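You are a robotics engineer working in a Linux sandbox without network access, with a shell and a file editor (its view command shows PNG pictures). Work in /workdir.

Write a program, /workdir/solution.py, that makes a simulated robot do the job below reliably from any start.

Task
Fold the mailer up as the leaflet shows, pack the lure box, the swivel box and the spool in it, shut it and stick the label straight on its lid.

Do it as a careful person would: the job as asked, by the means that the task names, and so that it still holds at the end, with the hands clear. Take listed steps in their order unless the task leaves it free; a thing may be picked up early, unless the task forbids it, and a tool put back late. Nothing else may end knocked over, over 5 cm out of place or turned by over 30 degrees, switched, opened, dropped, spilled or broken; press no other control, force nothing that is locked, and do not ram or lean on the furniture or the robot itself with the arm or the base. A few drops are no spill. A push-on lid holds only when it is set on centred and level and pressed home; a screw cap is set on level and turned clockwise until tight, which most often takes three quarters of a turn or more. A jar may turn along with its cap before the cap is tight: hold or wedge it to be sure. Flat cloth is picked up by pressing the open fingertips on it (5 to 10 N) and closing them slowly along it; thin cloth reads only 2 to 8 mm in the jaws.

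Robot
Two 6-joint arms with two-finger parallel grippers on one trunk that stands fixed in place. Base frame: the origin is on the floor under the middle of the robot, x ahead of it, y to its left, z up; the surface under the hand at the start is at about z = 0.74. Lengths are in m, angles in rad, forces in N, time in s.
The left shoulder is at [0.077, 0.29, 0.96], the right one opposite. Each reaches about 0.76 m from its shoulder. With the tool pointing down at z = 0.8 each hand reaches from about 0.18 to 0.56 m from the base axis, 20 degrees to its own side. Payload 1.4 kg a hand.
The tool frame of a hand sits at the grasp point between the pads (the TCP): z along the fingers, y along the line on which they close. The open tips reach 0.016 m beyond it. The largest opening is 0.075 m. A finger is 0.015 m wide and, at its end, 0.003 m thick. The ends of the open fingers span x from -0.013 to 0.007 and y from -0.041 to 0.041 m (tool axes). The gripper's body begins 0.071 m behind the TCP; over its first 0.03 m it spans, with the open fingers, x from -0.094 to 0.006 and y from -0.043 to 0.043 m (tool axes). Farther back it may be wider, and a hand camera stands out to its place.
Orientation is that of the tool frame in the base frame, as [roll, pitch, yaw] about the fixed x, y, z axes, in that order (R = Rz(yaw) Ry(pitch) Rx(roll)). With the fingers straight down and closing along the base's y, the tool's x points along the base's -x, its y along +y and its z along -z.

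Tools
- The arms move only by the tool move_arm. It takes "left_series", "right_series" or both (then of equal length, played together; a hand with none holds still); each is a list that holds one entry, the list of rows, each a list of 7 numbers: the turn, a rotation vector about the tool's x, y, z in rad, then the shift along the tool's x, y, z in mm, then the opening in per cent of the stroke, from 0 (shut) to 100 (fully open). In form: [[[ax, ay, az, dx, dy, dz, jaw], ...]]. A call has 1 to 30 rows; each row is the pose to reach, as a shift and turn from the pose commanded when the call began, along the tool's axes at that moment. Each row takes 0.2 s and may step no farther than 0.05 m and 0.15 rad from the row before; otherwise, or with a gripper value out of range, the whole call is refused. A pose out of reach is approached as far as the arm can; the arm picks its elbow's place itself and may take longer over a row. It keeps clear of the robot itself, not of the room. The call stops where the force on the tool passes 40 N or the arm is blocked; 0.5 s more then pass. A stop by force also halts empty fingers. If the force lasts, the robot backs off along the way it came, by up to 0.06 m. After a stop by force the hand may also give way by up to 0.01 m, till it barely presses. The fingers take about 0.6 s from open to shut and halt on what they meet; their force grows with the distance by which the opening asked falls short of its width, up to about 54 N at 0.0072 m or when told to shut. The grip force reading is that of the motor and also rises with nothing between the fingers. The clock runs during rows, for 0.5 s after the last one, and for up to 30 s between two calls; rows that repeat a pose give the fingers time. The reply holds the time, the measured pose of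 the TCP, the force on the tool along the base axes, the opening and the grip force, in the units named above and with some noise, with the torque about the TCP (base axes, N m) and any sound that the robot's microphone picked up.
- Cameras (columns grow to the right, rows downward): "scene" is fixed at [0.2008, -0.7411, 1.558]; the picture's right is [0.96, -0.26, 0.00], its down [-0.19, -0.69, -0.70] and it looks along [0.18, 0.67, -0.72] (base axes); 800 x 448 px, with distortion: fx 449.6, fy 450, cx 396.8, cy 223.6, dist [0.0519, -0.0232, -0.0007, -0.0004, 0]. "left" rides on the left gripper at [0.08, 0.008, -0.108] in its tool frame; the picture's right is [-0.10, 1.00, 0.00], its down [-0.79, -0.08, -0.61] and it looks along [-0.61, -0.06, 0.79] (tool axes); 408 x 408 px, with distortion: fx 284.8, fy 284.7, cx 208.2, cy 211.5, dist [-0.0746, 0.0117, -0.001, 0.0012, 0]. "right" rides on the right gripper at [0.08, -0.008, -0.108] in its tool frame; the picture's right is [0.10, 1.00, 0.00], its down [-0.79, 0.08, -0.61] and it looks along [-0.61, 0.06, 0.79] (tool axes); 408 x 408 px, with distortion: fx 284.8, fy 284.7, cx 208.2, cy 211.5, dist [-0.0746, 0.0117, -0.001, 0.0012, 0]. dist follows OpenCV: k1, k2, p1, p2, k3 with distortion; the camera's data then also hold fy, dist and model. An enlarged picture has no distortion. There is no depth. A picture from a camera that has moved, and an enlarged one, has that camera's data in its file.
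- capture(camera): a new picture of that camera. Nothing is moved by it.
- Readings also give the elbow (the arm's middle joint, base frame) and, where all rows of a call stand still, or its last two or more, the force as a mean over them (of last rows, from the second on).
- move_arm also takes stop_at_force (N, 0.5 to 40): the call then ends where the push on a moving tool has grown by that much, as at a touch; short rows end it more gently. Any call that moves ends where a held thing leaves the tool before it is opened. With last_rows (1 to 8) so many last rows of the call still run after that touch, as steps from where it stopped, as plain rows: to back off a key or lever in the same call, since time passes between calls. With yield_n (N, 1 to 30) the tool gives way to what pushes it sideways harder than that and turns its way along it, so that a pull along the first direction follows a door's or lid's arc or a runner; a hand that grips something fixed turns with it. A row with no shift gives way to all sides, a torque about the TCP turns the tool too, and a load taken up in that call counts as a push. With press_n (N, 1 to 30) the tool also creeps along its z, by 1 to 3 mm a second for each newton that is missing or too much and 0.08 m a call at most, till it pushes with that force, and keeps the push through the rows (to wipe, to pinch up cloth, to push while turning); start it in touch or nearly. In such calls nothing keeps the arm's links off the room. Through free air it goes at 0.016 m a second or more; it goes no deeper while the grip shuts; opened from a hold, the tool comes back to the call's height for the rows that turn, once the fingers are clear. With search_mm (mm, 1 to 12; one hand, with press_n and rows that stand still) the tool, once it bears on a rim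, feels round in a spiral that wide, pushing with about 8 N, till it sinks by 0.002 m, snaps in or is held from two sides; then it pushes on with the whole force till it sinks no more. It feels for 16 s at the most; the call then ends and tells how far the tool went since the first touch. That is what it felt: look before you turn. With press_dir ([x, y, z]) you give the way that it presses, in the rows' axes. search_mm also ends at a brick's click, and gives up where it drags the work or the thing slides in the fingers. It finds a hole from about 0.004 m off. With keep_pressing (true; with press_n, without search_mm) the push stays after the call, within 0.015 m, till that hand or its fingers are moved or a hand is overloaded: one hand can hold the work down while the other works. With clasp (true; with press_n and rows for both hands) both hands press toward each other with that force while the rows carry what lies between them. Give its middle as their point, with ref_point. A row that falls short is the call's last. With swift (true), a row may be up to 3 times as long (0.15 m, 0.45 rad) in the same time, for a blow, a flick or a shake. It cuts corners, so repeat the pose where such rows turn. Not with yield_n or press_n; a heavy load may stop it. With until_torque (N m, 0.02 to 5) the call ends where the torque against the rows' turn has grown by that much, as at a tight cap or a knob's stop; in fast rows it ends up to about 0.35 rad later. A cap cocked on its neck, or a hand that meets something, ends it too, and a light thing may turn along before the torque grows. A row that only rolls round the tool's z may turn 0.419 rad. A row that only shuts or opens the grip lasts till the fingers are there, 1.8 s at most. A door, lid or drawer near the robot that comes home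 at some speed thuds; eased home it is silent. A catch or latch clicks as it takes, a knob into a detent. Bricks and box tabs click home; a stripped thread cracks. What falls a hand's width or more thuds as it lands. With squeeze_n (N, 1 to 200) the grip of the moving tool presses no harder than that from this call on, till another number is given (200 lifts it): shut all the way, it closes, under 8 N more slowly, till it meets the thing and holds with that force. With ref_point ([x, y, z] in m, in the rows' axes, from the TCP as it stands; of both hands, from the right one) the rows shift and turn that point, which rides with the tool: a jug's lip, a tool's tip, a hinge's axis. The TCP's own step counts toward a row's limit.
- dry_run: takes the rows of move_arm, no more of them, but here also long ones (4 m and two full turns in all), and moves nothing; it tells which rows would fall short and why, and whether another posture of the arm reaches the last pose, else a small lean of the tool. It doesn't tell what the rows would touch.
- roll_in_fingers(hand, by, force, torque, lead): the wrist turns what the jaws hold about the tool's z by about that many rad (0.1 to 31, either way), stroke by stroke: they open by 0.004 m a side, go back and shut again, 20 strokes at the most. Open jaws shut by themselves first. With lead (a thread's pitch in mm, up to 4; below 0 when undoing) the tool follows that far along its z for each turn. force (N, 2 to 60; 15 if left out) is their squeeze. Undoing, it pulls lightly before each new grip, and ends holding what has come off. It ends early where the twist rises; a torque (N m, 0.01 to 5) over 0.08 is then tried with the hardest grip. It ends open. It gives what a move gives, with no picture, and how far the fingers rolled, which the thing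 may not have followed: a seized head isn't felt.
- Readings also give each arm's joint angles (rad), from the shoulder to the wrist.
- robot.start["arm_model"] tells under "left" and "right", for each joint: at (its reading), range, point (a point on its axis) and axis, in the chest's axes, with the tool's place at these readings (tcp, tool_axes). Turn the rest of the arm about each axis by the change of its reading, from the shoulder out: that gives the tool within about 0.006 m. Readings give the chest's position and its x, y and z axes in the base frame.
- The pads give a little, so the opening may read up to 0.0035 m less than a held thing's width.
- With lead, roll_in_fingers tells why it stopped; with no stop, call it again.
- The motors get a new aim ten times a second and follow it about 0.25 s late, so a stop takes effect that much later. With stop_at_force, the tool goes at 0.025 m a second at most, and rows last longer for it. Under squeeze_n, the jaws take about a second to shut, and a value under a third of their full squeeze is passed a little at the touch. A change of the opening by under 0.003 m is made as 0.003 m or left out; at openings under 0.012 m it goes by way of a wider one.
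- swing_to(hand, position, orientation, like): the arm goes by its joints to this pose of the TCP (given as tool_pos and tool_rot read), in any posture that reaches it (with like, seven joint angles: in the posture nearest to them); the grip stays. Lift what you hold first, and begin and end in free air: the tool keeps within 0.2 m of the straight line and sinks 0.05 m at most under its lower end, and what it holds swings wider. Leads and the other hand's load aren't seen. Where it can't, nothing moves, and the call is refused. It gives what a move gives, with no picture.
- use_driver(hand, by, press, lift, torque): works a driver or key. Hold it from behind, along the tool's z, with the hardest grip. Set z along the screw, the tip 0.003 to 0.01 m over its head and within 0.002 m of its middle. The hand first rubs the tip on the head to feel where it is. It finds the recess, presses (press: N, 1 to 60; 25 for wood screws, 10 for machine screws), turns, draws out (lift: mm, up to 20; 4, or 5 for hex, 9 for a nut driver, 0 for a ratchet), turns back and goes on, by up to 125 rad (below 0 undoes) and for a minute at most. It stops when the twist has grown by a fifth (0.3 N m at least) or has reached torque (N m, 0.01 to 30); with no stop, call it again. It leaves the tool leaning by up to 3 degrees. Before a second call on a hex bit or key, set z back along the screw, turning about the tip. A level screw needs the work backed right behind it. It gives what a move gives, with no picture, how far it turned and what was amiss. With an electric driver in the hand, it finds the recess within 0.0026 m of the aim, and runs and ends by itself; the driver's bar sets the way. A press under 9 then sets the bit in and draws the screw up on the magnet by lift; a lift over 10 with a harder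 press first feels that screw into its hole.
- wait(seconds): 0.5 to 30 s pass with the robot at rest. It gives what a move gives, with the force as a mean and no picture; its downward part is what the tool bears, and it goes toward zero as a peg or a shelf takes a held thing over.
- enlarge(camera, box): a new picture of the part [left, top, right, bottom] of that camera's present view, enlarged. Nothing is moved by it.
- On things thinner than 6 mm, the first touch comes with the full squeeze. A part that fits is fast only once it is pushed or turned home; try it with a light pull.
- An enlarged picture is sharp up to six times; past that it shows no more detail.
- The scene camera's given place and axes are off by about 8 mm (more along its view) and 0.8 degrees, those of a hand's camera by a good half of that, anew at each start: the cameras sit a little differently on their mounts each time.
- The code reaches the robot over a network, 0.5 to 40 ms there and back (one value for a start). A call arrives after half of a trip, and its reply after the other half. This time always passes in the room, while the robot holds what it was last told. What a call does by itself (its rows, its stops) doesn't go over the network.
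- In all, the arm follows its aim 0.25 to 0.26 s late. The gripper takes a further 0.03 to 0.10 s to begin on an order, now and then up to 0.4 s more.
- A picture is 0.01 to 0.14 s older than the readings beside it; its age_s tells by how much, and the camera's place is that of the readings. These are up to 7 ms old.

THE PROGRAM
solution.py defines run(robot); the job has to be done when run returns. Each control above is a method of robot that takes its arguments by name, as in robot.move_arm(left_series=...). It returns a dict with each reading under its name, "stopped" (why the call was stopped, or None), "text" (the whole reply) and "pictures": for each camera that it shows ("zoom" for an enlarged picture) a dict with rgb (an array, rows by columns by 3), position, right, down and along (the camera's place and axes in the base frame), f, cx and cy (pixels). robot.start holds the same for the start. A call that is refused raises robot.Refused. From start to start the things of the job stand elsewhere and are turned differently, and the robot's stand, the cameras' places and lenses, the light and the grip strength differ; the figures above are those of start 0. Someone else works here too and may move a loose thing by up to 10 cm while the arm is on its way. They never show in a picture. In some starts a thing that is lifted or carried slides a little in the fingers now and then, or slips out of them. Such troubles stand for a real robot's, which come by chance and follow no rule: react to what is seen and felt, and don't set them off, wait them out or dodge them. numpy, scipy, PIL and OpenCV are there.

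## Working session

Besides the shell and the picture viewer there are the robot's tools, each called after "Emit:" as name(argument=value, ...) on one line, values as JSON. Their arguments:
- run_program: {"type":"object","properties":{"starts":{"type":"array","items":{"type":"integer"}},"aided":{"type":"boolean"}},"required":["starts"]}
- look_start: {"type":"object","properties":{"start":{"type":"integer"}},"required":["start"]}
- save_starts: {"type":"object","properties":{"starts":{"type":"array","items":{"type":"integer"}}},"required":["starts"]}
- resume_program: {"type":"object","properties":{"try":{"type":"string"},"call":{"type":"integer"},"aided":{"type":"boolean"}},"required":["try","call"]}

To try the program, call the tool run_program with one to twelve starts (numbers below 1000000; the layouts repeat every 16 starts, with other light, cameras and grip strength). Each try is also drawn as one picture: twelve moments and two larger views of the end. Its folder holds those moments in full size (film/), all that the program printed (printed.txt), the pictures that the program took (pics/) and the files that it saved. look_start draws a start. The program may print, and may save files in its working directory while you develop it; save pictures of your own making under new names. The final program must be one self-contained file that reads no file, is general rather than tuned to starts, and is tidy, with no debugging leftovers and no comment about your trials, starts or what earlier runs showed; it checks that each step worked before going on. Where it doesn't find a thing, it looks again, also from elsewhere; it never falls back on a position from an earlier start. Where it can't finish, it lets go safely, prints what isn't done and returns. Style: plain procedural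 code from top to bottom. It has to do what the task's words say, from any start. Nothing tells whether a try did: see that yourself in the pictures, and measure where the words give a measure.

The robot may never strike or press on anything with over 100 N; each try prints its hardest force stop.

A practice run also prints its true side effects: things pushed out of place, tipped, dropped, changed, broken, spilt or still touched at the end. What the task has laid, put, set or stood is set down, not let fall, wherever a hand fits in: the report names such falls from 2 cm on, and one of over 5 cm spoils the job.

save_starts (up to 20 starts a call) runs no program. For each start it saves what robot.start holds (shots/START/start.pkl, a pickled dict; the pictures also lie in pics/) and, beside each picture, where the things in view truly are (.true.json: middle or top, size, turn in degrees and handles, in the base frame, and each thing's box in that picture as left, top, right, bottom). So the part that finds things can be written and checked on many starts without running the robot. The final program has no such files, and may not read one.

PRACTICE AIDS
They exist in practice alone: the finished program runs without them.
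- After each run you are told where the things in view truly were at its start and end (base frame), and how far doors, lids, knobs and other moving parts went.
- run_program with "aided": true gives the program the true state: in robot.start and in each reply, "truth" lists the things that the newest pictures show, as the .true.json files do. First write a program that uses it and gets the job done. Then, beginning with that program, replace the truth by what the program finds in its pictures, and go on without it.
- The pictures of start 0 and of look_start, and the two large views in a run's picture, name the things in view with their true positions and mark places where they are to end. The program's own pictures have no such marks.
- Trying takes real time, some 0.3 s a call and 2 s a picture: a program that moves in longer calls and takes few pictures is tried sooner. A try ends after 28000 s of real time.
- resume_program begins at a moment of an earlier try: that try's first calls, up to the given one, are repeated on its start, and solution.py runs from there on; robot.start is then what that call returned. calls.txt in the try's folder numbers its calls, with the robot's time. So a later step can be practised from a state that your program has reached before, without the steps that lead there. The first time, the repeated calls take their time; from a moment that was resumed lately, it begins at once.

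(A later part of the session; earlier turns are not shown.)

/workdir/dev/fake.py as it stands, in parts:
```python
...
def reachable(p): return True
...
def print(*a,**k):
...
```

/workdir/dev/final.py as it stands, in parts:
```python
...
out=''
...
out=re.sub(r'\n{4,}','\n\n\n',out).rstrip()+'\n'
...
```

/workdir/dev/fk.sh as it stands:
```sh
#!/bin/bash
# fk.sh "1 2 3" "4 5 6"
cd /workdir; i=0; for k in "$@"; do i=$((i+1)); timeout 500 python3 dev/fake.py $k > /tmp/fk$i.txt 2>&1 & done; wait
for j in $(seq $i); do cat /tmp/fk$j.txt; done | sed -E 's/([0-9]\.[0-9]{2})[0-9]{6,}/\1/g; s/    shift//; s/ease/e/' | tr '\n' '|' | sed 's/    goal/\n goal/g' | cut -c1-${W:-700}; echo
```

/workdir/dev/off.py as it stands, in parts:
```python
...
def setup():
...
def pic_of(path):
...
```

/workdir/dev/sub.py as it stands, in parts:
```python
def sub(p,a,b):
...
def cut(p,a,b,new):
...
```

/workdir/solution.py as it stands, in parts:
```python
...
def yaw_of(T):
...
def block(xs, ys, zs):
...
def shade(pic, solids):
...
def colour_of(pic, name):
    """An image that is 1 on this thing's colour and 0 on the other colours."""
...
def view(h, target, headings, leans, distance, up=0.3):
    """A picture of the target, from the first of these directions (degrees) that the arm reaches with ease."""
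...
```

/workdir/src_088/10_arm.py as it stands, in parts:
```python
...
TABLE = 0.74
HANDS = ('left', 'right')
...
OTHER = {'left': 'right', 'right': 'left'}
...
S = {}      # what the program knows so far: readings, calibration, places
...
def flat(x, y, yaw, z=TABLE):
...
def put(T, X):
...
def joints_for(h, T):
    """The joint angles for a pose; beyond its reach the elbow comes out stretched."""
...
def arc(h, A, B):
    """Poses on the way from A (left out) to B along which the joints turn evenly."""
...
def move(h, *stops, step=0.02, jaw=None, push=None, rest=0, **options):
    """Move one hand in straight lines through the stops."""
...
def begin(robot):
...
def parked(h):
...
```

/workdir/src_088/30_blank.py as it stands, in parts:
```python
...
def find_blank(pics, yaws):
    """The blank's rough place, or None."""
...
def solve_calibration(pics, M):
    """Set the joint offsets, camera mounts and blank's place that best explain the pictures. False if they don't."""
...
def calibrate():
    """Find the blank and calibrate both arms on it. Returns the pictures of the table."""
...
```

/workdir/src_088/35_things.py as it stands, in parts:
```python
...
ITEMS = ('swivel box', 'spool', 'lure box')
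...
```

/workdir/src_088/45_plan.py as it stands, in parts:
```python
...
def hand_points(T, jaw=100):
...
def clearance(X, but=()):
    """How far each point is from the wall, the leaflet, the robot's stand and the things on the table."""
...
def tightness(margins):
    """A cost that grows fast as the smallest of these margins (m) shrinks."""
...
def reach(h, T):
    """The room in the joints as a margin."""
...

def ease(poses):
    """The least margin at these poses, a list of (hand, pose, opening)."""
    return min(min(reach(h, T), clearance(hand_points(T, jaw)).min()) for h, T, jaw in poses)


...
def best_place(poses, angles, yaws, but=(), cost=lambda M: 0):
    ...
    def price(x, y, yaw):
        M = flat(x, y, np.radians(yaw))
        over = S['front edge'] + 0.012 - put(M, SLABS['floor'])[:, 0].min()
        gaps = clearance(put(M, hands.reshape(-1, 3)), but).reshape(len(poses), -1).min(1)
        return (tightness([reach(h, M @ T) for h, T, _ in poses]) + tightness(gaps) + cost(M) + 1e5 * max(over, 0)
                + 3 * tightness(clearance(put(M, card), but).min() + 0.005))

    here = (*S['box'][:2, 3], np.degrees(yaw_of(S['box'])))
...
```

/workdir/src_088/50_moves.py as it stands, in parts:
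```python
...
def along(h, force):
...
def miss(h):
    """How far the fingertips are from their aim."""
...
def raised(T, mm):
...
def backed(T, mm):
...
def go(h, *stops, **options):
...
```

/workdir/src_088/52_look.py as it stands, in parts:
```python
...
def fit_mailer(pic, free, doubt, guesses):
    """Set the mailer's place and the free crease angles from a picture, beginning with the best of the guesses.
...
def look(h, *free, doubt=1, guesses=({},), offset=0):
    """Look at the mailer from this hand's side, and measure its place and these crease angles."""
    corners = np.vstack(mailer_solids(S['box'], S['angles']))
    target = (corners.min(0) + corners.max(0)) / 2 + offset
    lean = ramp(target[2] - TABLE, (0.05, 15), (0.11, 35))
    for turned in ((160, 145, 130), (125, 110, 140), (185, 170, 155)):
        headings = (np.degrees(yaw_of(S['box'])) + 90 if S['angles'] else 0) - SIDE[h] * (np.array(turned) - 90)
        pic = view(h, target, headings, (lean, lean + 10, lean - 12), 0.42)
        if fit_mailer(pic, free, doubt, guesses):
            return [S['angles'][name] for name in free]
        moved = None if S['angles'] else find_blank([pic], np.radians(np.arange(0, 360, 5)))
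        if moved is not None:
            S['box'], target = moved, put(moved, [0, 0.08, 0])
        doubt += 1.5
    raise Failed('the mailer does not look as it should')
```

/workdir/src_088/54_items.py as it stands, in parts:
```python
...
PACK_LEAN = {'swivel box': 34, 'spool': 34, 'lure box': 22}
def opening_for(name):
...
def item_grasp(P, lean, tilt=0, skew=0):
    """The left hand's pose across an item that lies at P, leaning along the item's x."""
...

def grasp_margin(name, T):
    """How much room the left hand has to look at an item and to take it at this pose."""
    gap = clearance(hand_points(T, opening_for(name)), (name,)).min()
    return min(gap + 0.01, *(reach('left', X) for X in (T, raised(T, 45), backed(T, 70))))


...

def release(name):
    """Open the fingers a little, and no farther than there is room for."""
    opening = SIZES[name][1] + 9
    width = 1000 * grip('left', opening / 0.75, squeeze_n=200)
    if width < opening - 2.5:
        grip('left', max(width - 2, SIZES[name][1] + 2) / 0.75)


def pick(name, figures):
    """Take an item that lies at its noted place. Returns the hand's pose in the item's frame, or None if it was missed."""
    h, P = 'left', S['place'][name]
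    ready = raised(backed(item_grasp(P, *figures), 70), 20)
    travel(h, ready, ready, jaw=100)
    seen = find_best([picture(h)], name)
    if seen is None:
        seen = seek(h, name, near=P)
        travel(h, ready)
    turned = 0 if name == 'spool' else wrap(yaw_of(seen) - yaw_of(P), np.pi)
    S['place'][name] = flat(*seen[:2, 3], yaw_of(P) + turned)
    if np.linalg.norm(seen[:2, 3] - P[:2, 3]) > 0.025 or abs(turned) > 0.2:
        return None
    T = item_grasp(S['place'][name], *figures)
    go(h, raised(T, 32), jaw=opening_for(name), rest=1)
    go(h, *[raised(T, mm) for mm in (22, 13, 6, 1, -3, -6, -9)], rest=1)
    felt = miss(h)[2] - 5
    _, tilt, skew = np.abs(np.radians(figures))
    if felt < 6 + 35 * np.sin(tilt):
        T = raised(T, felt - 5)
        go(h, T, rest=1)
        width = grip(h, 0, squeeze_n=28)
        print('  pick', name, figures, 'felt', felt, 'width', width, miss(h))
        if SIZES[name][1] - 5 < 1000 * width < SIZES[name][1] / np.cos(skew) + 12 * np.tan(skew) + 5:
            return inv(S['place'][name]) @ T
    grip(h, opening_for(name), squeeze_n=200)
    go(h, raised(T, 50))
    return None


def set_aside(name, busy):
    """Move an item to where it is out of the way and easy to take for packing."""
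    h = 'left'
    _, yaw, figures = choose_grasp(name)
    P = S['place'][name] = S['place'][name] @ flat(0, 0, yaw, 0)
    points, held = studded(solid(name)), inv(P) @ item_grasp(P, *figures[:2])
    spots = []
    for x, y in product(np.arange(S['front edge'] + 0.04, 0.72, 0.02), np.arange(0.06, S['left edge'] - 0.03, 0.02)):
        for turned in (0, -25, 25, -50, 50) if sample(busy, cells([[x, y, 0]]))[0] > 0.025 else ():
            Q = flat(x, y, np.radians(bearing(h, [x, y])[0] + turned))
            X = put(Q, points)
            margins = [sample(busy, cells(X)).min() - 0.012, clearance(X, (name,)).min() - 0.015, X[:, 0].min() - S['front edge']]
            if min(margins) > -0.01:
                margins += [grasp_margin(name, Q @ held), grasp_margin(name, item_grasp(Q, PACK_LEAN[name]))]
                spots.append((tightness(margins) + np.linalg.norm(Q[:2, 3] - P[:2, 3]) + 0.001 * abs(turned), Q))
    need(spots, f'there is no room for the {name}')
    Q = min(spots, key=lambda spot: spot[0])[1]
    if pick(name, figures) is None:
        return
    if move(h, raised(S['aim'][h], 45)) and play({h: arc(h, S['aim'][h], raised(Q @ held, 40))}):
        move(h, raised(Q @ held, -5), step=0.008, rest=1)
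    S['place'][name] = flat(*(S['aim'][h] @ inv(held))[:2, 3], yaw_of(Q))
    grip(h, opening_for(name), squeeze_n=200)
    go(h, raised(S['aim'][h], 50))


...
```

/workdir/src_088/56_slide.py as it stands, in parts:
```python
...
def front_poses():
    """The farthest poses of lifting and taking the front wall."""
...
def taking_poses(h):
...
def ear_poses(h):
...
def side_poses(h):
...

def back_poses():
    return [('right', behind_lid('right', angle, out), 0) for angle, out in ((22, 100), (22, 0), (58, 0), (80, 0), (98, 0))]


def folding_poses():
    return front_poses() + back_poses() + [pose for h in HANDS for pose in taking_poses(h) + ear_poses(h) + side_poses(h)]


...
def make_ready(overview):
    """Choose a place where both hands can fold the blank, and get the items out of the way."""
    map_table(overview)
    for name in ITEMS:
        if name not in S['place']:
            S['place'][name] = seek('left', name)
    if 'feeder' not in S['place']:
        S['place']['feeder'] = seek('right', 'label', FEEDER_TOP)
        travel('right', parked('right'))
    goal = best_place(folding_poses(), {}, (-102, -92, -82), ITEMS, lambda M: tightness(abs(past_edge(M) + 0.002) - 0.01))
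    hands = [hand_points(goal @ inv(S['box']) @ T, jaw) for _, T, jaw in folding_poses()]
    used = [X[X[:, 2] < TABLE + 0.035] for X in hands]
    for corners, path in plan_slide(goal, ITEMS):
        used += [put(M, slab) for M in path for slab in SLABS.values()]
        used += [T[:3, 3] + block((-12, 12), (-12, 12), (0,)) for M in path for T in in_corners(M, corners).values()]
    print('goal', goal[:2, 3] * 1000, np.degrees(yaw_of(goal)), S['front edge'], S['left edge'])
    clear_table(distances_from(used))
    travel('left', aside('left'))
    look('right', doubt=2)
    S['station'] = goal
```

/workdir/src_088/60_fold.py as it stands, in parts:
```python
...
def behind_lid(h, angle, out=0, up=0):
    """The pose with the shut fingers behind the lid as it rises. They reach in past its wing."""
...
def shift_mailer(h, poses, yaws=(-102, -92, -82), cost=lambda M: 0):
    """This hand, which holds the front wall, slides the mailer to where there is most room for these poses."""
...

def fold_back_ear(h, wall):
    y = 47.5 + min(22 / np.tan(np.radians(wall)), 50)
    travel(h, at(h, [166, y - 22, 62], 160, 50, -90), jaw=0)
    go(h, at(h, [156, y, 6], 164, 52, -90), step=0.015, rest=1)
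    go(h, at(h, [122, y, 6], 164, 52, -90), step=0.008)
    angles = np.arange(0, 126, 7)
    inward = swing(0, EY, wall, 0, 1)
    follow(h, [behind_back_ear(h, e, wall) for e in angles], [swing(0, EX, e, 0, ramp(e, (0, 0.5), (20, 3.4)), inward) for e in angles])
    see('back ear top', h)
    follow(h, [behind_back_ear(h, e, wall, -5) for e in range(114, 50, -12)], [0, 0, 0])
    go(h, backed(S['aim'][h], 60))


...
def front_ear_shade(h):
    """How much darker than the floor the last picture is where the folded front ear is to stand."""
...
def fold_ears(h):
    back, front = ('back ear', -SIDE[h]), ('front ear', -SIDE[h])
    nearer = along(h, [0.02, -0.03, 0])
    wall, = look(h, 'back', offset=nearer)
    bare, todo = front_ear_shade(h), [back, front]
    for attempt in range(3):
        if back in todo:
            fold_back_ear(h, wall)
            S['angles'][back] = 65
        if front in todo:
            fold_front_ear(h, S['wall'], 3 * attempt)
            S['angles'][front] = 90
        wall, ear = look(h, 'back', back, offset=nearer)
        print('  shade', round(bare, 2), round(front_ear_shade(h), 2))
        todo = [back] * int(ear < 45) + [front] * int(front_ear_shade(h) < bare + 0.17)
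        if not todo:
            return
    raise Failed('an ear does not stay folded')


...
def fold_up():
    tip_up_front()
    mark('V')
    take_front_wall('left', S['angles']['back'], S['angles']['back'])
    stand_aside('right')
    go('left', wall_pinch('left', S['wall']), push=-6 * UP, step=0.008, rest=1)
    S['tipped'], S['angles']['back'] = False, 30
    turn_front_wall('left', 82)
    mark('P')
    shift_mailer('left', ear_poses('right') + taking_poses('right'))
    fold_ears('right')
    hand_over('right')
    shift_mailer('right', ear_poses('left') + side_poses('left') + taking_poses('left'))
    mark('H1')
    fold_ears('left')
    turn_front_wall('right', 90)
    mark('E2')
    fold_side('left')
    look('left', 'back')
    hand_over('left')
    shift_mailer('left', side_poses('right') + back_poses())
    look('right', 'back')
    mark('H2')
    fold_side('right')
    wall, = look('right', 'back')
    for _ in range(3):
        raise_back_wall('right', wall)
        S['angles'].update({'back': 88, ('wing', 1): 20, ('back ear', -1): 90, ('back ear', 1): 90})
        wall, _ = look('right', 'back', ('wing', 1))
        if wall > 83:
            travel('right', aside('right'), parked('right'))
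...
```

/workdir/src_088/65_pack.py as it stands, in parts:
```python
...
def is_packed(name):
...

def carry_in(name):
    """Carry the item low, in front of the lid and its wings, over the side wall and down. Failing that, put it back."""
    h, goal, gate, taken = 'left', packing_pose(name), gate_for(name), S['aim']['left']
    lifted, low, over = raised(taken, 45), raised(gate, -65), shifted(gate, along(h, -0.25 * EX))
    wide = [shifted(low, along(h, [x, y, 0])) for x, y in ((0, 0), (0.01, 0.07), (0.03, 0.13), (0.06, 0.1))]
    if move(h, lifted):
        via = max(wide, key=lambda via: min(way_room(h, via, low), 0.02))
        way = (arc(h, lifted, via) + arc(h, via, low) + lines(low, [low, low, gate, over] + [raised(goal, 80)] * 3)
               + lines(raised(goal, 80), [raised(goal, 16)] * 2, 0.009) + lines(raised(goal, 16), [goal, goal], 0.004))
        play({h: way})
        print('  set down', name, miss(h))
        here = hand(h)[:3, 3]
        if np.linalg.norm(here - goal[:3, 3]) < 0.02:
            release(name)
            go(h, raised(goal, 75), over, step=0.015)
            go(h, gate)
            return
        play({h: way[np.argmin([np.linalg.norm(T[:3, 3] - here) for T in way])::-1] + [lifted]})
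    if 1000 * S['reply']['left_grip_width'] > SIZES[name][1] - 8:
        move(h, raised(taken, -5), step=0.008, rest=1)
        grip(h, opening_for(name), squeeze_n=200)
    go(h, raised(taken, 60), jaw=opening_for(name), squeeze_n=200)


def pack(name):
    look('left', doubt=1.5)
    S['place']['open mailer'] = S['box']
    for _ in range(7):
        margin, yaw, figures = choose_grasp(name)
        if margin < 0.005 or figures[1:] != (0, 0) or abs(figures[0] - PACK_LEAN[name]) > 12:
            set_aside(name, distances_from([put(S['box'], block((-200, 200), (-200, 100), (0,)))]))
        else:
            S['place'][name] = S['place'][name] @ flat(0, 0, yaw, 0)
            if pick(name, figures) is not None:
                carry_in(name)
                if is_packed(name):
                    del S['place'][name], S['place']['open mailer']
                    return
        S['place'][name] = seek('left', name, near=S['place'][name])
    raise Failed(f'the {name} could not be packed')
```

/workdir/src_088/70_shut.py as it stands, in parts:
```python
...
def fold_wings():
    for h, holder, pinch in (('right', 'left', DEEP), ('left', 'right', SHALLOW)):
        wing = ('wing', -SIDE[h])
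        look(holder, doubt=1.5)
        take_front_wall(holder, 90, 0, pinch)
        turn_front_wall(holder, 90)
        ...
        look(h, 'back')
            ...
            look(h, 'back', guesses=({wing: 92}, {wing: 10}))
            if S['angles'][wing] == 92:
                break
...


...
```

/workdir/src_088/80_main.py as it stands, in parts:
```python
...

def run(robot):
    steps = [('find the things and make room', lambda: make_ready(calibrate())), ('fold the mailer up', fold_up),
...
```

```bash
cd /workdir; cat > /tmp/ed.py <<'EOF'
exec(open('/workdir/dev/sub.py').read())
# look: springy creases as a fallback
sub('src/52_look.py','''    for turned in ((160, 145, 130), (125, 110, 140), (185, 170, 155)):
''','''    springy = tuple(name for name in ('front', 'back', 'lid', ('wing', -1), ('wing', 1)) if S['angles'] and name not in free)
    for attempt, turned in enumerate(((160, 145, 130), (125, 110, 140), (185, 170, 155), (160, 145, 130))):
''')
sub('src/52_look.py','''        if fit_mailer(pic, free, doubt, guesses):
''','''        if fit_mailer(pic, free, doubt, guesses) or attempt and fit_mailer(pic, free + springy, doubt, guesses):
''')
sub('src/70_shut.py',"if S['angles'][wing] == 92:","if S['angles'][wing] > 60:")
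sub('src/65_pack.py',"look('left', doubt=1.5)","look('left', 'back', 'lid', doubt=1.5)")
sub('src/70_shut.py','''        look(holder, doubt=1.5)
''','''        if S['angles'].get(wing, 0) > 60 and holder == 'left':
            continue
        look(holder, 'back', doubt=1.5)
''')
# planner: keep off full stretch
sub('src/45_plan.py','''def ease(poses):''','''def slack(h, T):
    """How far (m) the arm is from being stretched out."""
    return 0.516 * (1 - np.cos((joints_for(h, T)[2] - 0.24) / 2))


def ease(poses):''')
sub('src/45_plan.py','''        return (tightness([reach(h, M @ T) for h, T, _ in poses]) + tightness(gaps) + cost(M) + 1e5 * max(over, 0)
                + 3 * tightness(clearance(put(M, card), but).min() + 0.005))
''','''        return (tightness([(reach(h, M @ T), slack(h, M @ T) - 0.005) for h, T, _ in poses]) + tightness(gaps) + cost(M)
                + 1e5 * max(over, 0) + 3 * tightness(clearance(put(M, card), but).min() + 0.005))
''')
# present
sub('src/60_fold.py','''def fold_back_ear(h, wall):''','''def look_at_ears(h, *free):
    return look(h, 'back', *free, offset=along(h, [0.02, -0.03, 0]))


def present_to(h, *tasks):
    """The other hand slides the mailer to where this one, by its own camera, has room for the poses of these tasks."""
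    for _ in range(2):
        shift_mailer(OTHER[h], [pose for task in tasks for pose in task(h)])
        look_at_ears(h)
        if ease([pose for task in tasks for pose in task(h)]) > 0.006:
            return


def fold_back_ear(h, wall):''')
sub('src/60_fold.py','''    nearer = along(h, [0.02, -0.03, 0])
    wall, = look(h, 'back', offset=nearer)
    bare, todo = front_ear_shade(h), [back, front]
''','''    bare, wall, todo = front_ear_shade(h), S['angles']['back'], [back, front]
''')
sub('src/60_fold.py',"look(h, 'back', back, offset=nearer)","look_at_ears(h, back)")
sub('src/60_fold.py',"shift_mailer('left', ear_poses('right') + taking_poses('right'))","present_to('right', ear_poses, taking_poses)")
sub('src/60_fold.py',"shift_mailer('right', ear_poses('left') + side_poses('left') + taking_poses('left'))","present_to('left', ear_poses, side_poses, taking_poses)")
sub('src/60_fold.py','''    shift_mailer('left', side_poses('right') + back_poses())
    look('right', 'back')
''','''    present_to('right', side_poses, back_poses)
''')
sub('src/56_slide.py','''def back_poses():
    return [('right', behind_lid('right', angle, out), 0)''','''def back_poses(h):
    return [(h, behind_lid(h, angle, out), 0)''')
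sub('src/56_slide.py',"front_poses() + back_poses() +","front_poses() + back_poses('right') +")
# items
cut('src/54_items.py','def grasp_margin','def release','''def before_grasp(T):
    return raised(backed(T, 70), 20)


def grasp_margin(name, T):
    """How much room the left hand has to look at an item and to take it at this pose. Low down, the robot's stand juts out."""
    X = hand_points(T, opening_for(name))
    return min(clearance(X, (name,)).min() + 0.01, X[X[:, 2] < TABLE + 0.11, 0].min() - 0.163,
               *(reach('left', P) for P in (T, raised(T, 45), backed(T, 70))))


def can_grasp(*poses):
    way = arc('left', S['aim']['left'], before_grasp(poses[0]))[-1::-5][::-1]
    return reachable({'left': way + [raised(T, mm) for T in poses for mm in (32, -6, 45)]})


def choose_grasp(name):
    """The easiest way to take an item: its margin, the item's turn about its middle, and item_grasp's figures."""
    turns = np.radians(np.arange(0, 360, 20) if name == 'spool' else [0, 180])
    slants = [(0, 0)] if name == 'spool' else product((0, -10, 10), (0, -12, 12, -22, 22, -32, 32))

    def pose(yaw, figures):
        return item_grasp(S['place'][name] @ flat(0, 0, yaw, 0), *figures)

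    ranked = sorted(((min(grasp_margin(name, pose(yaw, (lean, tilt, skew))), 0.03)
                      - 0.0006 * (abs(tilt) + abs(skew)) - 0.0004 * abs(lean - PACK_LEAN[name]), yaw, (lean, tilt, skew))
                     for tilt, skew in slants for yaw in turns for lean in (0, 11, 22, 34, 42)), reverse=True)
    return next((way for way in ranked[:10] if can_grasp(pose(*way[1:]))), ranked[0])


''')
sub('src/54_items.py',"ready = raised(backed(item_grasp(P, *figures), 70), 20)","ready = before_grasp(item_grasp(P, *figures))")
sub('src/54_items.py','''    go(h, raised(T, 32), jaw=opening_for(name), rest=1)
    go(h, *[raised(T, mm) for mm in (22, 13, 6, 1, -3, -6, -9)], rest=1)
    felt = miss(h)[2] - 5
    _, tilt, skew = np.abs(np.radians(figures))
    if felt < 6 + 35 * np.sin(tilt):
''','''    down = (move(h, raised(T, 32), jaw=opening_for(name), rest=1)
            and move(h, *[raised(T, mm) for mm in (22, 13, 6, 1, -3, -6, -9)], rest=1))
    felt = miss(h)[2] - 5
    _, tilt, skew = np.abs(np.radians(figures))
    if down and felt < 6 + 35 * np.sin(tilt):
''')
sub('src/54_items.py','''    Q = min(spots, key=lambda spot: spot[0])[1]
''','''    spots = [Q for _, Q in sorted(spots, key=lambda spot: spot[0])]
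    Q = next((Q for Q in spots[:30:3] if can_grasp(Q @ held, item_grasp(Q, PACK_LEAN[name]))), spots[0])
''')
sub('src/54_items.py','''    go(h, raised(T, 50))
    return None''','''    move(h, raised(T, 50))
    return None''')
# step-level retries
sub('src/80_main.py','''    for name in ITEMS:
        pack(name)
''','''    for name in ITEMS:
        if name in S['place']:
            pack(name)
''')
cut('src/80_main.py','def run(robot):',None,'''def attempt(step, tries):
    """Do a step; if it fails, draw the hands back and begin it again. Returns None, or why it could not be done."""
    for left in reversed(range(tries)):
        try:
            step()
            return None
        except (Failed, S['robot'].Refused) as cause:
            if not left:
                return cause
            attempt(retire, 1)


def run(robot):
    steps = [('find the things and make room', lambda: make_ready(calibrate()), 2), ('fold the mailer up', fold_up, 1),
             ('pack the lure box, the swivel box and the spool', pack_items, 2), ("fold the lid's wings", fold_wings, 2),
             ('bend the tuck flap', prebend_tuck, 2), ('shut the lid', shut_lid, 2), ('stick the label on', stick_label, 1),
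             ('see that the lid is still shut', shut_lid, 1)]
    begin(robot)
    for done, (_, step, tries) in enumerate(steps):
        cause = attempt(step, tries)
        if cause:
            print(f'Gave up: {cause}. Not done: ' + '; '.join(name for name, _, _ in steps[done:]) + '.')
            break
    cause = attempt(retire, 1)
    if cause:
        print(f'The hands could not be drawn back: {cause}')
''')
EOF
python3 /tmp/ed.py; cat dev/final.py; cat dev/fake.py | head -90; cat dev/e40.py; grep -n "back_poses" dev/*.py | head
```

```text
import ast, glob, re
DEV={'see','print','mark','snap','snap2','report_fit','draw','say'}
out=''
for f in sorted(glob.glob('/workdir/src/[1-8]*.py')):
    s=open(f).read()
    if not f.endswith('80_main.py'):
        lines=s.split('\n'); hits=[n for n in ast.walk(ast.parse(s)) if isinstance(n,ast.Expr) and isinstance(n.value,ast.Call) and getattr(n.value.func,'id','') in DEV]
        for n in sorted(hits,key=lambda n:(n.lineno,n.col_offset),reverse=True):
            assert n.lineno==n.end_lineno,(f,n.lineno)
            l=lines[n.lineno-1]; a,b=l[:n.col_offset],l[n.end_col_offset:]
            if a.strip(): l=a.rstrip().rstrip(';')+b
            else: l=a+b.lstrip('; ')
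            lines[n.lineno-1]=l if l.strip() else None
        s='\n'.join(l for l in lines if l is not None)
    out+=s
out=re.sub(r'\n{4,}','\n\n\n',out).rstrip()+'\n'
t=ast.parse(out); open('/workdir/solution.py','w').write(out)
loads={n.id for n in ast.walk(t) if isinstance(n,ast.Name) and isinstance(n.ctx,ast.Load)}
tops=[n.name for n in t.body if isinstance(n,(ast.FunctionDef,ast.ClassDef))]+[x.id for n in t.body if isinstance(n,ast.Assign) for g in n.targets for x in ast.walk(g) if isinstance(x,ast.Name)]
print('unused',[n for n in tops if n not in loads],'twice',{n for n in tops if tops.count(n)>1})
import builtins
for fn in [n for n in t.body if isinstance(n,ast.FunctionDef)]:
    st={x.id for x in ast.walk(fn) if isinstance(x,ast.Name) and isinstance(x.ctx,ast.Store)}|{a.arg for x in ast.walk(fn) if isinstance(x,ast.arguments) for a in x.args+x.kwonlyargs+[y for y in (x.vararg,x.kwarg) if y]}|{x.name for x in ast.walk(fn) if isinstance(x,(ast.FunctionDef,ast.ExceptHandler)) and x is not fn and x.name}
    ld={x.id for x in ast.walk(fn) if isinstance(x,ast.Name) and isinstance(x.ctx,ast.Load)}
    if st-ld-{'_'}: print(fn.name,'unused',st-ld-{'_'})
    und=ld-st-set(tops)-set(dir(builtins))-{'np','cv2','re','product','least_squares','Rot'}
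    if und: print(fn.name,'UNDEFINED',und)
print(len(out.split('\n')),'lines; longest',max(map(len,out.split('\n'))),'; semicolons',[i for i,l in enumerate(out.split('\n')) if '; ' in l and '"' not in l and '#' not in l and "'; '" not in l])
# kinematic dry run of the later stages on saved layouts
exec(open('/workdir/dev/off.py').read())
import inspect,collections
REC=collections.OrderedDict()
def where():
    st=[f.function for f in inspect.stack(0)[2:] if f.function not in ('go','move','follow','travel','play','grip','both','<listcomp>','<module>','body','dryrun','need')]
    return st[0] if st else '?'
def play(paths,jaw=None,push=None,**o):
    TRAV='travel' in [f.function for f in inspect.stack(0)[1:4]]
    w=where(); cur=dict(S['aim']); S['clicks']+= w=='hold'
    n=max(len(p) for p in paths.values())
    for h,p in paths.items():
        j=np.ravel((jaw or {}).get(h,S['jaw'][h])); 
        for i,T in enumerate(p):
            q=joints_for(h,T)-S['offset'][h]; m=np.degrees(np.minimum(q-LIMITS[:,0],LIMITS[:,1]-q))
            O=paths[OTHER[h]][min(i,len(paths[OTHER[h]])-1)] if OTHER[h] in paths else S['aim'][OTHER[h]]
            X=hand_points(T,j[min(i,len(j)-1)]); 
            if i==0: but=tuple(n for n in S['place'] if (n=='open mailer' and not (w in ('pick','set_aside') or TRAV and w=='carry_in')) or (n in ITEMS and w in('pick','carry_in','set_aside')) or (n=='feeder' and w=='take_label'))
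            r=REC.setdefault((w,h[0]),dict(room=(99,0),ap=999,cl=999,z=999,rows=0))
            r['room']=min(r['room'],(round(m.min()),int(m.argmin())+1)); r['ap']=min(r['ap'],round(1000*apart_(h,T,O))); r['cl']=min(r['cl'],round(1000*clearance(X,but).min())); r['z']=min(r['z'],round(1000*(put(T,BODY)[:,2].min()-TABLE)))
        r['rows']+=len(p)+3
        if os.environ.get('V') and w in os.environ['V'].split(','):
            T=p[-1]; X=hand_points(T,j[-1]); c=clearance(X,but); q=joints_for(h,T)-S['offset'][h]; O=S['aim'][OTHER[h]]
            aps=[round(1000*apart_(h,P,O)) for P in p]; rm=[round(np.degrees(room(h,P))) for P in p]; cl=[round(1000*clearance(hand_points(P,j[-1]),but).min()) for P in p]
            if min(aps)<5 or min(rm)<4 or min(cl)<3: _print('  ',w,h[0],inspect.stack(0)[2].function,inspect.stack(0)[3].function,'tip',(T[:3,3]*1000).round(),'q',np.degrees(q).round(),'ap',min(aps),aps[-1],np.argmin(aps),len(p),'room',min(rm),rm[-1],'cl',min(cl),cl[-1],(lambda Y:(Y[clearance(Y,but).argmin()]*1000).round())(hand_points(p[int(np.argmin(cl))],j[-1])),'from',(cur[h][:3,3]*1000).round())
        S['jaw'][h]=j[-1]
    for h,p in paths.items(): S['aim'][h]=p[-1]
    return True
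def reachable(p): return True
def hand(h): return S['aim'][h]
class Reply(dict):
    def __getitem__(s,k):
        if k=='text': return 'click'
        if k.endswith('width'): return S.get('w',0.0085)
        return 0
def see(*a,**k): pass
snap2=snap=mark=see
_print=print
def print(*a,**k):
    if a and isinstance(a[0],str) and a[0] in('shift','goal')+tuple(os.environ.get('P','#').split(',')): _print('   ',*a, *([{n:(T[:2,3]*1000).round() for n,T in S['place'].items()}] if os.environ.get('I') else []))
def picture(h): return dict(camera=h)
def held_label(pic,angles): return hand("right") @ inv(label_pinch(np.eye(4), *angles)) @ label_bend(np.eye(4), angles[1])
def fit_mailer(pic,free,doubt,guesses):
    if len(guesses)>2: S['g']=S.get('g',-3)+3; S['angles'].update(guesses[min(S['g'],5)])
    else: S['angles'].update(guesses[0])
    if 'tuck' in free and len(guesses)==1: pass
    for n in free: S['angles'].setdefault(n,0)
    if 'back' in free and S['angles']['back']<80: S['angles']['back']=34 if S['tipped'] else 25
    return True
def find_best(pics,name,z=0): return S['place'].get(name) if name in ITEMS else (S['place']['feeder'] if z==FEEDER_TOP else S['box']@LABEL_SPOT)
def front_ear_shade(h): return 0.8*(('front ear',-SIDE[h]) in S['angles'])
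def is_packed(name):
    heading = np.degrees(yaw_of(S['box'])); view('left', put(S['box'], [0, -0.01, 0.02]), heading + np.array([15, 30, 45]), (10, 18, 26), 0.37, 0.55); return True
_pick=pick
def pick(name,f):
    S['w']=SIZES[name][1]/1000; r=_pick(name,f); S['w']=0.0085; return r
_tl=take_label
def dryrun(k):
    global find_best
    REC.clear(); tr=use(k); S.update(held={},pinch={h:DEEP for h in HANDS},angles={},tipped=False); S.setdefault('grey',{})
    fb=find_best; find_best=REAL; map_table(S['overview']); find_best=fb
    S['reply']=Reply(); S['g']=-3; S['clicks']=0; S['robot']=type('R',(),dict(start={'left_tool_pos':[1e-4*k+1e-6]}))
    for n in ITEMS: S['place'].setdefault(n,tr.get(n))
    if 'feeder' not in S['place']:
        L=tr['label']; L=flat(*L[:2,3],yaw_of(L),FEEDER_TOP); S['place']['feeder']=L if L[0,1]>0 else L@frame(R=turn(2,np.pi))
    g=globals(); mt=g['map_table']; g['map_table']=lambda o:None
    try:
        make_ready(None); fold_up()
        for n in ITEMS: pack(n)
        fold_wings(); prebend_tuck(); shut_lid(); S['w']=0.0002; stick_label()
        for h in HANDS: travel(h,parked(h))
    except Failed as e: _print('FAILED',e)
    g['map_table']=mt
    _print(k,'rows',sum(r['rows'] for r in REC.values()),'; '.join(f"{w}.{h} "+' '.join(f'{a}={r[a]}' for a,bad in (('room',r['room'][0]<4),('ap',r['ap']<5),('cl',r['cl']<3),('z',r['z']<8)) if bad) for (w,h),r in REC.items() if r['room'][0]<4 or r['ap']<5 or r['cl']<3 or r['z']<8))
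src=open('/workdir/src/35_things.py').read(); ns={}
exec(src[src.index('def find_best'):src.index('def map_table')].replace('def find_best','def REAL'))
for k in map(int,sys.argv[1:]): dryrun(k)
def run(robot): stages(robot)
```

```bash
cd /workdir; python3 dev/final.py; sed -i 's/back_poses()/back_poses("right")/' dev/*.py; W=1100 dev/fk.sh "6 1" "0 9"
```

```text
unused [] twice set()
2102 lines; longest 137 ; semicolons []
Traceback (most recent call last):|  File "/workdir/dev/fake.py", line 77, in <module>|    for k in map(int,sys.argv[1:]): dryrun(k)|                                    ~~~~~~^^^|  File "/workdir/dev/fake.py", line 60, in dryrun|    REC.clear(); tr=use(k); S.update(held={},pinch={h:DEEP for h in HANDS},angles={},tipped=False); S.setdefault('grey',{})|                    ^^^|NameError: name 'use' is not defined|Traceback (most recent call last):|  File "/workdir/dev/fake.py", line 77, in <module>|    for k in map(int,sys.argv[1:]): dryrun(k)|                                    ~~~~~~^^^|  File "/workdir/dev/fake.py", line 60, in dryrun|    REC.clear(); tr=use(k); S.update(held={},pinch={h:DEEP for h in HANDS},angles={},tipped=False); S.setdefault('grey',{})|                    ^^^|NameError: name 'use' is not defined|
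```

```bash
cd /workdir; grep -n "def apart_\|def use(" -r dev old 2>/dev/null | head; cat >> dev/off.py <<'EOF'
_picture=picture
def use(k):
    global picture
    keep=picture; picture=_picture; pl=globals()['play']
    r=setup()
    fs=sorted(glob.glob(glob.glob(f'/workdir/runs/*_start{k}')[-1]+'/pics/*.png'))
    fs=[f for f in fs if not os.path.basename(f).startswith('000')]
    hd=globals()['hand']
    overview=[pic_of(f) for f in fs[:10]]
    M=find_blank(overview,np.radians(np.arange(0,360,5)))
    solve_calibration(overview+[pic_of(f) for f in fs[10:23]],M)
    S['overview']=overview; picture=keep
    for h in HANDS: S['aim'][h]=parked(h)
    return {}
def apart_(h,T,O):
    A,B=hand_points(T,30),hand_points(O,30)
    return np.linalg.norm(A[:,None]-B,axis=2).min()
EOF
W=1100 dev/fk.sh "118 113" "112 109"
```

```text
dev/chk.py:53:def apart_(h,A,B,why=False):
FAILED the label is not straight on the lid|118 rows 3921 take_label.r cl=-52; twist_off.r cl=-24; lay_label.r cl=-9|FAILED the label is not straight on the lid|113 rows 4186 hold.l ap=3; take_label.r cl=-70; twist_off.r cl=-38; lay_label.r cl=-20|FAILED the label is not straight on the lid|112 rows 3918 hold.l ap=3; twist_off.r cl=-1|FAILED the label is not straight on the lid|109 rows 3794 hold.l ap=3; take_label.r cl=-96; twist_off.r cl=-64; lay_label.r cl=-51|
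```

```bash
cd /workdir; cat > /tmp/ed.py <<'EOF'
exec(open('/workdir/dev/sub.py').read())
cut('src/65_pack.py','def is_packed','def carry_in','''def is_packed(name):
    for headings, leans in (((15, 30, 45), (10, 18, 26)), ((60, 45, 0), (0, -8, 34))):
        pic = view('left', put(S['box'], [0, -0.01, 0.02]), np.degrees(yaw_of(S['box'])) + np.array(headings), leans, 0.37, 0.55)
        inside = shade(pic, [put(S['box'], block((-80, 80), (-42, 42), (10, 35)))])
        if np.sum((colour_of(pic, name) > 0.5) & (inside > 0)) > 80:
            return True
    return False


''')
EOF
python3 /tmp/ed.py; python3 dev/final.py; cp solution.py v/solution_089.py; cp -r src src_089
```

```text
unused [] twice set()
2103 lines; longest 137 ; semicolons []
```

Emit:
run_program(starts=[120,121,122,123,124,125,126,127,128,129,130,131])

```text
start 120: the program ran to its end; ended at 868 s after 431 calls; force stops 0; side effects: none; picture: runs/089_start120/film.png
truly, at the start (base frame, m): mailer middle [0.434, -0.073, 0.741], turned -96.0 degrees; lure box middle [0.389, 0.353, 0.748], turned 65.0 degrees; mailer inside top [0.438, -0.073, 0.743], turned -96.0 degrees; swivel box middle [0.439, 0.245, 0.748], turned -84.0 degrees; spool middle [0.568, 0.205, 0.748], turned 86.0 degrees; label middle [0.548, -0.396, 0.815], turned -98.0 degrees; mailer right front ear middle [0.34, -0.174, 0.741], turned to -0.0 degrees (shut 90.0, open 0.0); mailer front wall middle [0.351, -0.064, 0.741], turned to -0.0 degrees (shut 90.0, open 0.0); mailer right outer wall middle [0.42, -0.202, 0.741], turned to -0.0 degrees (shut 90.0, open 0.0); mailer right wall top middle [0.416, -0.242, 0.741], turned to 0.0 degrees (shut 90.0, open 0.0); mailer left front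 ear middle [0.365, 0.046, 0.741], turned to -0.0 degrees (shut 90.0, open 0.0); mailer right inner wall middle [0.412, -0.28, 0.741], turned to 0.0 degrees (shut 90.0, open 0.0); mailer right back ear middle [0.504, -0.192, 0.741], turned to 0.0 degrees (shut 90.0, open 0.0); mailer back wall middle [0.518, -0.082, 0.741], turned to -0.0 degrees (shut 90.0, open 0.0); mailer left outer wall middle [0.449, 0.057, 0.741], turned to -0.0 degrees (shut 90.0, open 0.0); mailer left wall top middle [0.453, 0.096, 0.741], turned to 0.0 degrees (shut 90.0, open 0.0)
truly, at the end (base frame, m): label middle [0.475, -0.011, 0.814], turned -58.0 degrees; mailer left wall top middle [0.419, 0.077, 0.815], turned to 80.7 degrees (shut 90.0, open 0.0); mailer left outer wall middle [0.417, 0.08, 0.778], turned to 89.7 degrees (shut 90.0, open 0.0); mailer left lid wing middle [0.426, 0.072, 0.786], turned to 90.0 degrees (shut 90.0, open 0.0); mailer right front ear middle [0.491, -0.09, 0.777], turned to 89.4 degrees (shut 90.0, open 0.0); mailer right wall top middle [0.514, -0.076, 0.814], turned to 90.8 degrees (shut 90.0, open 0.0); mailer front wall middle [0.425, -0.025, 0.778], turned to 89.3 degrees (shut 90.0, open 0.0); label feeder middle [0.598, -0.403, 0.777], turned -98.0 degrees; mailer tuck flap middle [0.428, -0.023, 0.777], turned to 88.2 degrees (shut 90.0, open 0.0); mailer lid middle [0.466, 0.001, 0.812], turned to 91.5 degrees (shut 90.0, open 0.0); mailer right outer wall middle [0.515, -0.079, 0.778], turned to 89.6 degrees (shut 90.0, open 0.0); mailer right inner wall middle [0.512, -0.073, 0.779], turned to 88.6 degrees (shut 90.0, open 0.0); mailer right lid wing middle [0.512, -0.067, 0.786], turned to 90.8 degrees (shut 90.0, open 0.0); mailer back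 wall middle [0.506, 0.025, 0.778], turned to 91.0 degrees (shut 90.0, open 0.0)
truly, parts that move: mailer right front ear turns from 90 (shut) to 0 (open) degrees: -0 at the start, -0 to 165.5 on the way, 89.4 at the end; mailer front wall turns from 90 (shut) to 0 (open) degrees: -0 at the start, -0.3 to 91.1 on the way, 89.3 at the end; mailer right outer wall turns from 90 (shut) to 0 (open) degrees: -0 at the start, -0 to 90.3 on the way, 89.6 at the end; mailer right wall top turns from 90 (shut) to 0 (open) degrees: 0 at the start, 0 to 91.4 on the way, 90.8 at the end; mailer left front ear turns from 90 (shut) to 0 (open) degrees: -0 at the start, -0 to 166.1 on the way, 89.4 at the end; mailer right inner wall turns from 90 (shut) to 0 (open) degrees: 0 at the start, 0 to 108.3 on the way, 88.6 at the end; mailer right back ear turns from 90 (shut) to 0 (open) degrees: 0 at the start, 0 to 128.7 on the way, 89.4 at the end; mailer back wall turns from 90 (shut) to 0 (open) degrees: -0 at the start, -0 to 91.1 on the way, 91 at the end

start 121: the program ran to its end; ended at 872 s after 419 calls; force stops 0; side effects: none; picture: runs/089_start121/film.png
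truly, at the start (base frame, m): mailer middle [0.454, 0.016, 0.741], turned -62.0 degrees; lure box middle [0.375, 0.309, 0.748], turned -74.0 degrees; mailer inside top [0.458, 0.018, 0.743], turned -62.0 degrees; swivel box middle [0.678, 0.296, 0.748], turned -179.0 degrees; spool middle [0.677, 0.446, 0.748], turned 167.0 degrees; label middle [0.435, -0.378, 0.815], turned -94.0 degrees; label feeder middle [0.485, -0.381, 0.777], turned -94.0 degrees; mailer left inner wall middle [0.356, 0.2, 0.741], turned to 0.0 degrees (shut 90.0, open 0.0); mailer left wall top middle [0.374, 0.166, 0.741], turned to 0.0 degrees (shut 90.0, open 0.0); mailer left outer wall middle [0.393, 0.131, 0.741], turned to -0.0 degrees (shut 90.0, open 0.0); mailer left back ear middle [0.475, 0.153, 0.741], turned to 0.0 degrees (shut 90.0, open 0.0); mailer left front ear middle [0.329, 0.075, 0.741], turned to -0.0 degrees (shut 90.0, open 0.0); mailer left lid wing middle [0.549, 0.189, 0.741], turned to 0.0 degrees (shut 90.0, open 0.0); mailer back wall middle [0.528, 0.056, 0.741], turned to -0.0 degrees (shut 90.0, open 0.0); mailer front wall middle [0.38, -0.023, 0.741], turned to -0.0 degrees (shut 90.0, open 0.0); mailer lid middle [0.601, 0.094, 0.741], turned to -0.0 degrees (shut 90.0, open 0.0)
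truly, at the end (base frame, m): label middle [0.498, 0.015, 0.815], turned -57.0 degrees; label feeder middle [0.485, -0.381, 0.777], turned -94.0 degrees; mailer left wall top middle [0.44, 0.104, 0.815], turned to 81.1 degrees (shut 90.0, open 0.0); mailer left outer wall middle [0.438, 0.107, 0.778], turned to 89.7 degrees (shut 90.0, open 0.0); mailer left inner wall middle [0.442, 0.101, 0.78], turned to 98.3 degrees (shut 90.0, open 0.0); mailer left lid wing middle [0.446, 0.099, 0.787], turned to 89.7 degrees (shut 90.0, open 0.0); mailer lid middle [0.489, 0.029, 0.813], turned to 91.0 degrees (shut 90.0, open 0.0); mailer right front ear middle [0.514, -0.062, 0.777], turned to 89.4 degrees (shut 90.0, open 0.0); mailer right wall top middle [0.537, -0.047, 0.814], turned to 90.7 degrees (shut 90.0, open 0.0); mailer tuck flap middle [0.451, 0.004, 0.778], turned to 88.7 degrees (shut 90.0, open 0.0); mailer front wall middle [0.448, 0.003, 0.778], turned to 89.3 degrees (shut 90.0, open 0.0); mailer back wall middle [0.528, 0.054, 0.778], turned to 91.0 degrees (shut 90.0, open 0.0); mailer right outer wall middle [0.539, -0.05, 0.778], turned to 89.6 degrees (shut 90.0, open 0.0); mailer right inner wall middle [0.535, -0.044, 0.779], turned to 88.7 degrees (shut 90.0, open 0.0); mailer right lid wing middle [0.535, -0.038, 0.787], turned to 91.4 degrees (shut 90.0, open 0.0)
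truly, parts that move: mailer left inner wall turns from 90 (shut) to 0 (open) degrees: 0 at the start, 0 to 111.7 on the way, 98.3 at the end; mailer left wall top turns from 90 (shut) to 0 (open) degrees: 0 at the start, 0 to 90.5 on the way, 81.1 at the end; mailer left outer wall turns from 90 (shut) to 0 (open) degrees: -0 at the start, -0 to 90 on the way, 89.7 at the end; mailer left back ear turns from 90 (shut) to 0 (open) degrees: 0 at the start, 0 to 129.5 on the way, 89.4 at the end; mailer left front ear turns from 90 (shut) to 0 (open) degrees: -0 at the start, -0 to 164.8 on the way, 89.4 at the end; mailer left lid wing turns from 90 (shut) to 0 (open) degrees: 0 at the start, -0.8 to 163.5 on the way, 89.7 at the end; mailer back wall turns from 90 (shut) to 0 (open) degrees: -0 at the start, -0 to 91.1 on the way, 91 at the end; mailer front wall turns from 90 (shut) to 0 (open) degrees: -0 at the start, -0.2 to 91.1 on the way, 89.3 at the end

start 122: the program ran to its end; ended at 883 s after 435 calls; force stops 0; side effects: none; picture: runs/089_start122/film.png
truly, at the start (base frame, m): mailer middle [0.45, -0.128, 0.741], turned -91.0 degrees; lure box middle [0.391, 0.199, 0.748], turned -32.0 degrees; mailer inside top [0.454, -0.128, 0.743], turned -91.0 degrees; swivel box middle [0.563, 0.126, 0.748], turned -105.0 degrees; spool middle [0.643, 0.268, 0.748], turned 64.0 degrees; label middle [0.347, -0.492, 0.815], turned -93.0 degrees; mailer right front ear middle [0.366, -0.237, 0.741], turned to -0.0 degrees (shut 90.0, open 0.0); mailer front wall middle [0.367, -0.126, 0.741], turned to -0.0 degrees (shut 90.0, open 0.0); mailer right outer wall middle [0.448, -0.258, 0.741], turned to -0.0 degrees (shut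 90.0, open 0.0); mailer right wall top middle [0.447, -0.298, 0.741], turned to 0.0 degrees (shut 90.0, open 0.0); mailer left inner wall middle [0.454, 0.081, 0.741], turned to 0.0 degrees (shut 90.0, open 0.0); mailer left front ear middle [0.37, -0.015, 0.741], turned to -0.0 degrees (shut 90.0, open 0.0); mailer left wall top middle [0.454, 0.042, 0.741], turned to 0.0 degrees (shut 90.0, open 0.0); mailer right inner wall middle [0.446, -0.336, 0.741], turned to 0.0 degrees (shut 90.0, open 0.0); mailer left outer wall middle [0.453, 0.002, 0.741], turned to -0.0 degrees (shut 90.0, open 0.0); mailer right back ear middle [0.531, -0.24, 0.741], turned to 0.0 degrees (shut 90.0, open 0.0)
truly, at the end (base frame, m): label middle [0.478, -0.045, 0.815], turned -58.0 degrees; label feeder middle [0.396, -0.495, 0.777], turned -93.0 degrees; mailer left wall top middle [0.424, 0.045, 0.815], turned to 82.6 degrees (shut 90.0, open 0.0); mailer left outer wall middle [0.423, 0.048, 0.778], turned to 89.7 degrees (shut 90.0, open 0.0); mailer left inner wall middle [0.426, 0.042, 0.78], turned to 96.8 degrees (shut 90.0, open 0.0); mailer left lid wing middle [0.431, 0.04, 0.787], turned to 89.2 degrees (shut 90.0, open 0.0); mailer right front ear middle [0.494, -0.123, 0.777], turned to 89.4 degrees (shut 90.0, open 0.0); mailer right wall top middle [0.517, -0.11, 0.814], turned to 91.3 degrees (shut 90.0, open 0.0); mailer front wall middle [0.429, -0.057, 0.778], turned to 89.3 degrees (shut 90.0, open 0.0); mailer tuck flap middle [0.432, -0.055, 0.779], turned to 89.1 degrees (shut 90.0, open 0.0); mailer right outer wall middle [0.519, -0.112, 0.778], turned to 89.6 degrees (shut 90.0, open 0.0); mailer right lid wing middle [0.514, -0.101, 0.787], turned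 to 91.6 degrees (shut 90.0, open 0.0); mailer right inner wall middle [0.515, -0.106, 0.779], turned to 88.1 degrees (shut 90.0, open 0.0); mailer lid middle [0.471, -0.032, 0.813], turned to 90.6 degrees (shut 90.0, open 0.0)
truly, parts that move: mailer right front ear turns from 90 (shut) to 0 (open) degrees: -0 at the start, -0 to 166.6 on the way, 89.4 at the end; mailer front wall turns from 90 (shut) to 0 (open) degrees: -0 at the start, -0.2 to 91.1 on the way, 89.3 at the end; mailer right outer wall turns from 90 (shut) to 0 (open) degrees: -0 at the start, -0 to 90.3 on the way, 89.6 at the end; mailer right wall top turns from 90 (shut) to 0 (open) degrees: 0 at the start, 0 to 91.9 on the way, 91.3 at the end; mailer left inner wall turns from 90 (shut) to 0 (open) degrees: 0 at the start, 0 to 109.7 on the way, 96.8 at the end; mailer left front ear turns from 90 (shut) to 0 (open) degrees: -0 at the start, -0 to 167.9 on the way, 89.4 at the end; mailer left wall top turns from 90 (shut) to 0 (open) degrees: 0 at the start, 0 to 97.7 on the way, 82.6 at the end; mailer right inner wall turns from 90 (shut) to 0 (open) degrees: 0 at the start, 0 to 111.5 on the way, 88.1 at the end

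start 123: the program ran to its end; ended at 930 s after 458 calls; force stops 0; side effects: none; picture: runs/089_start123/film.png
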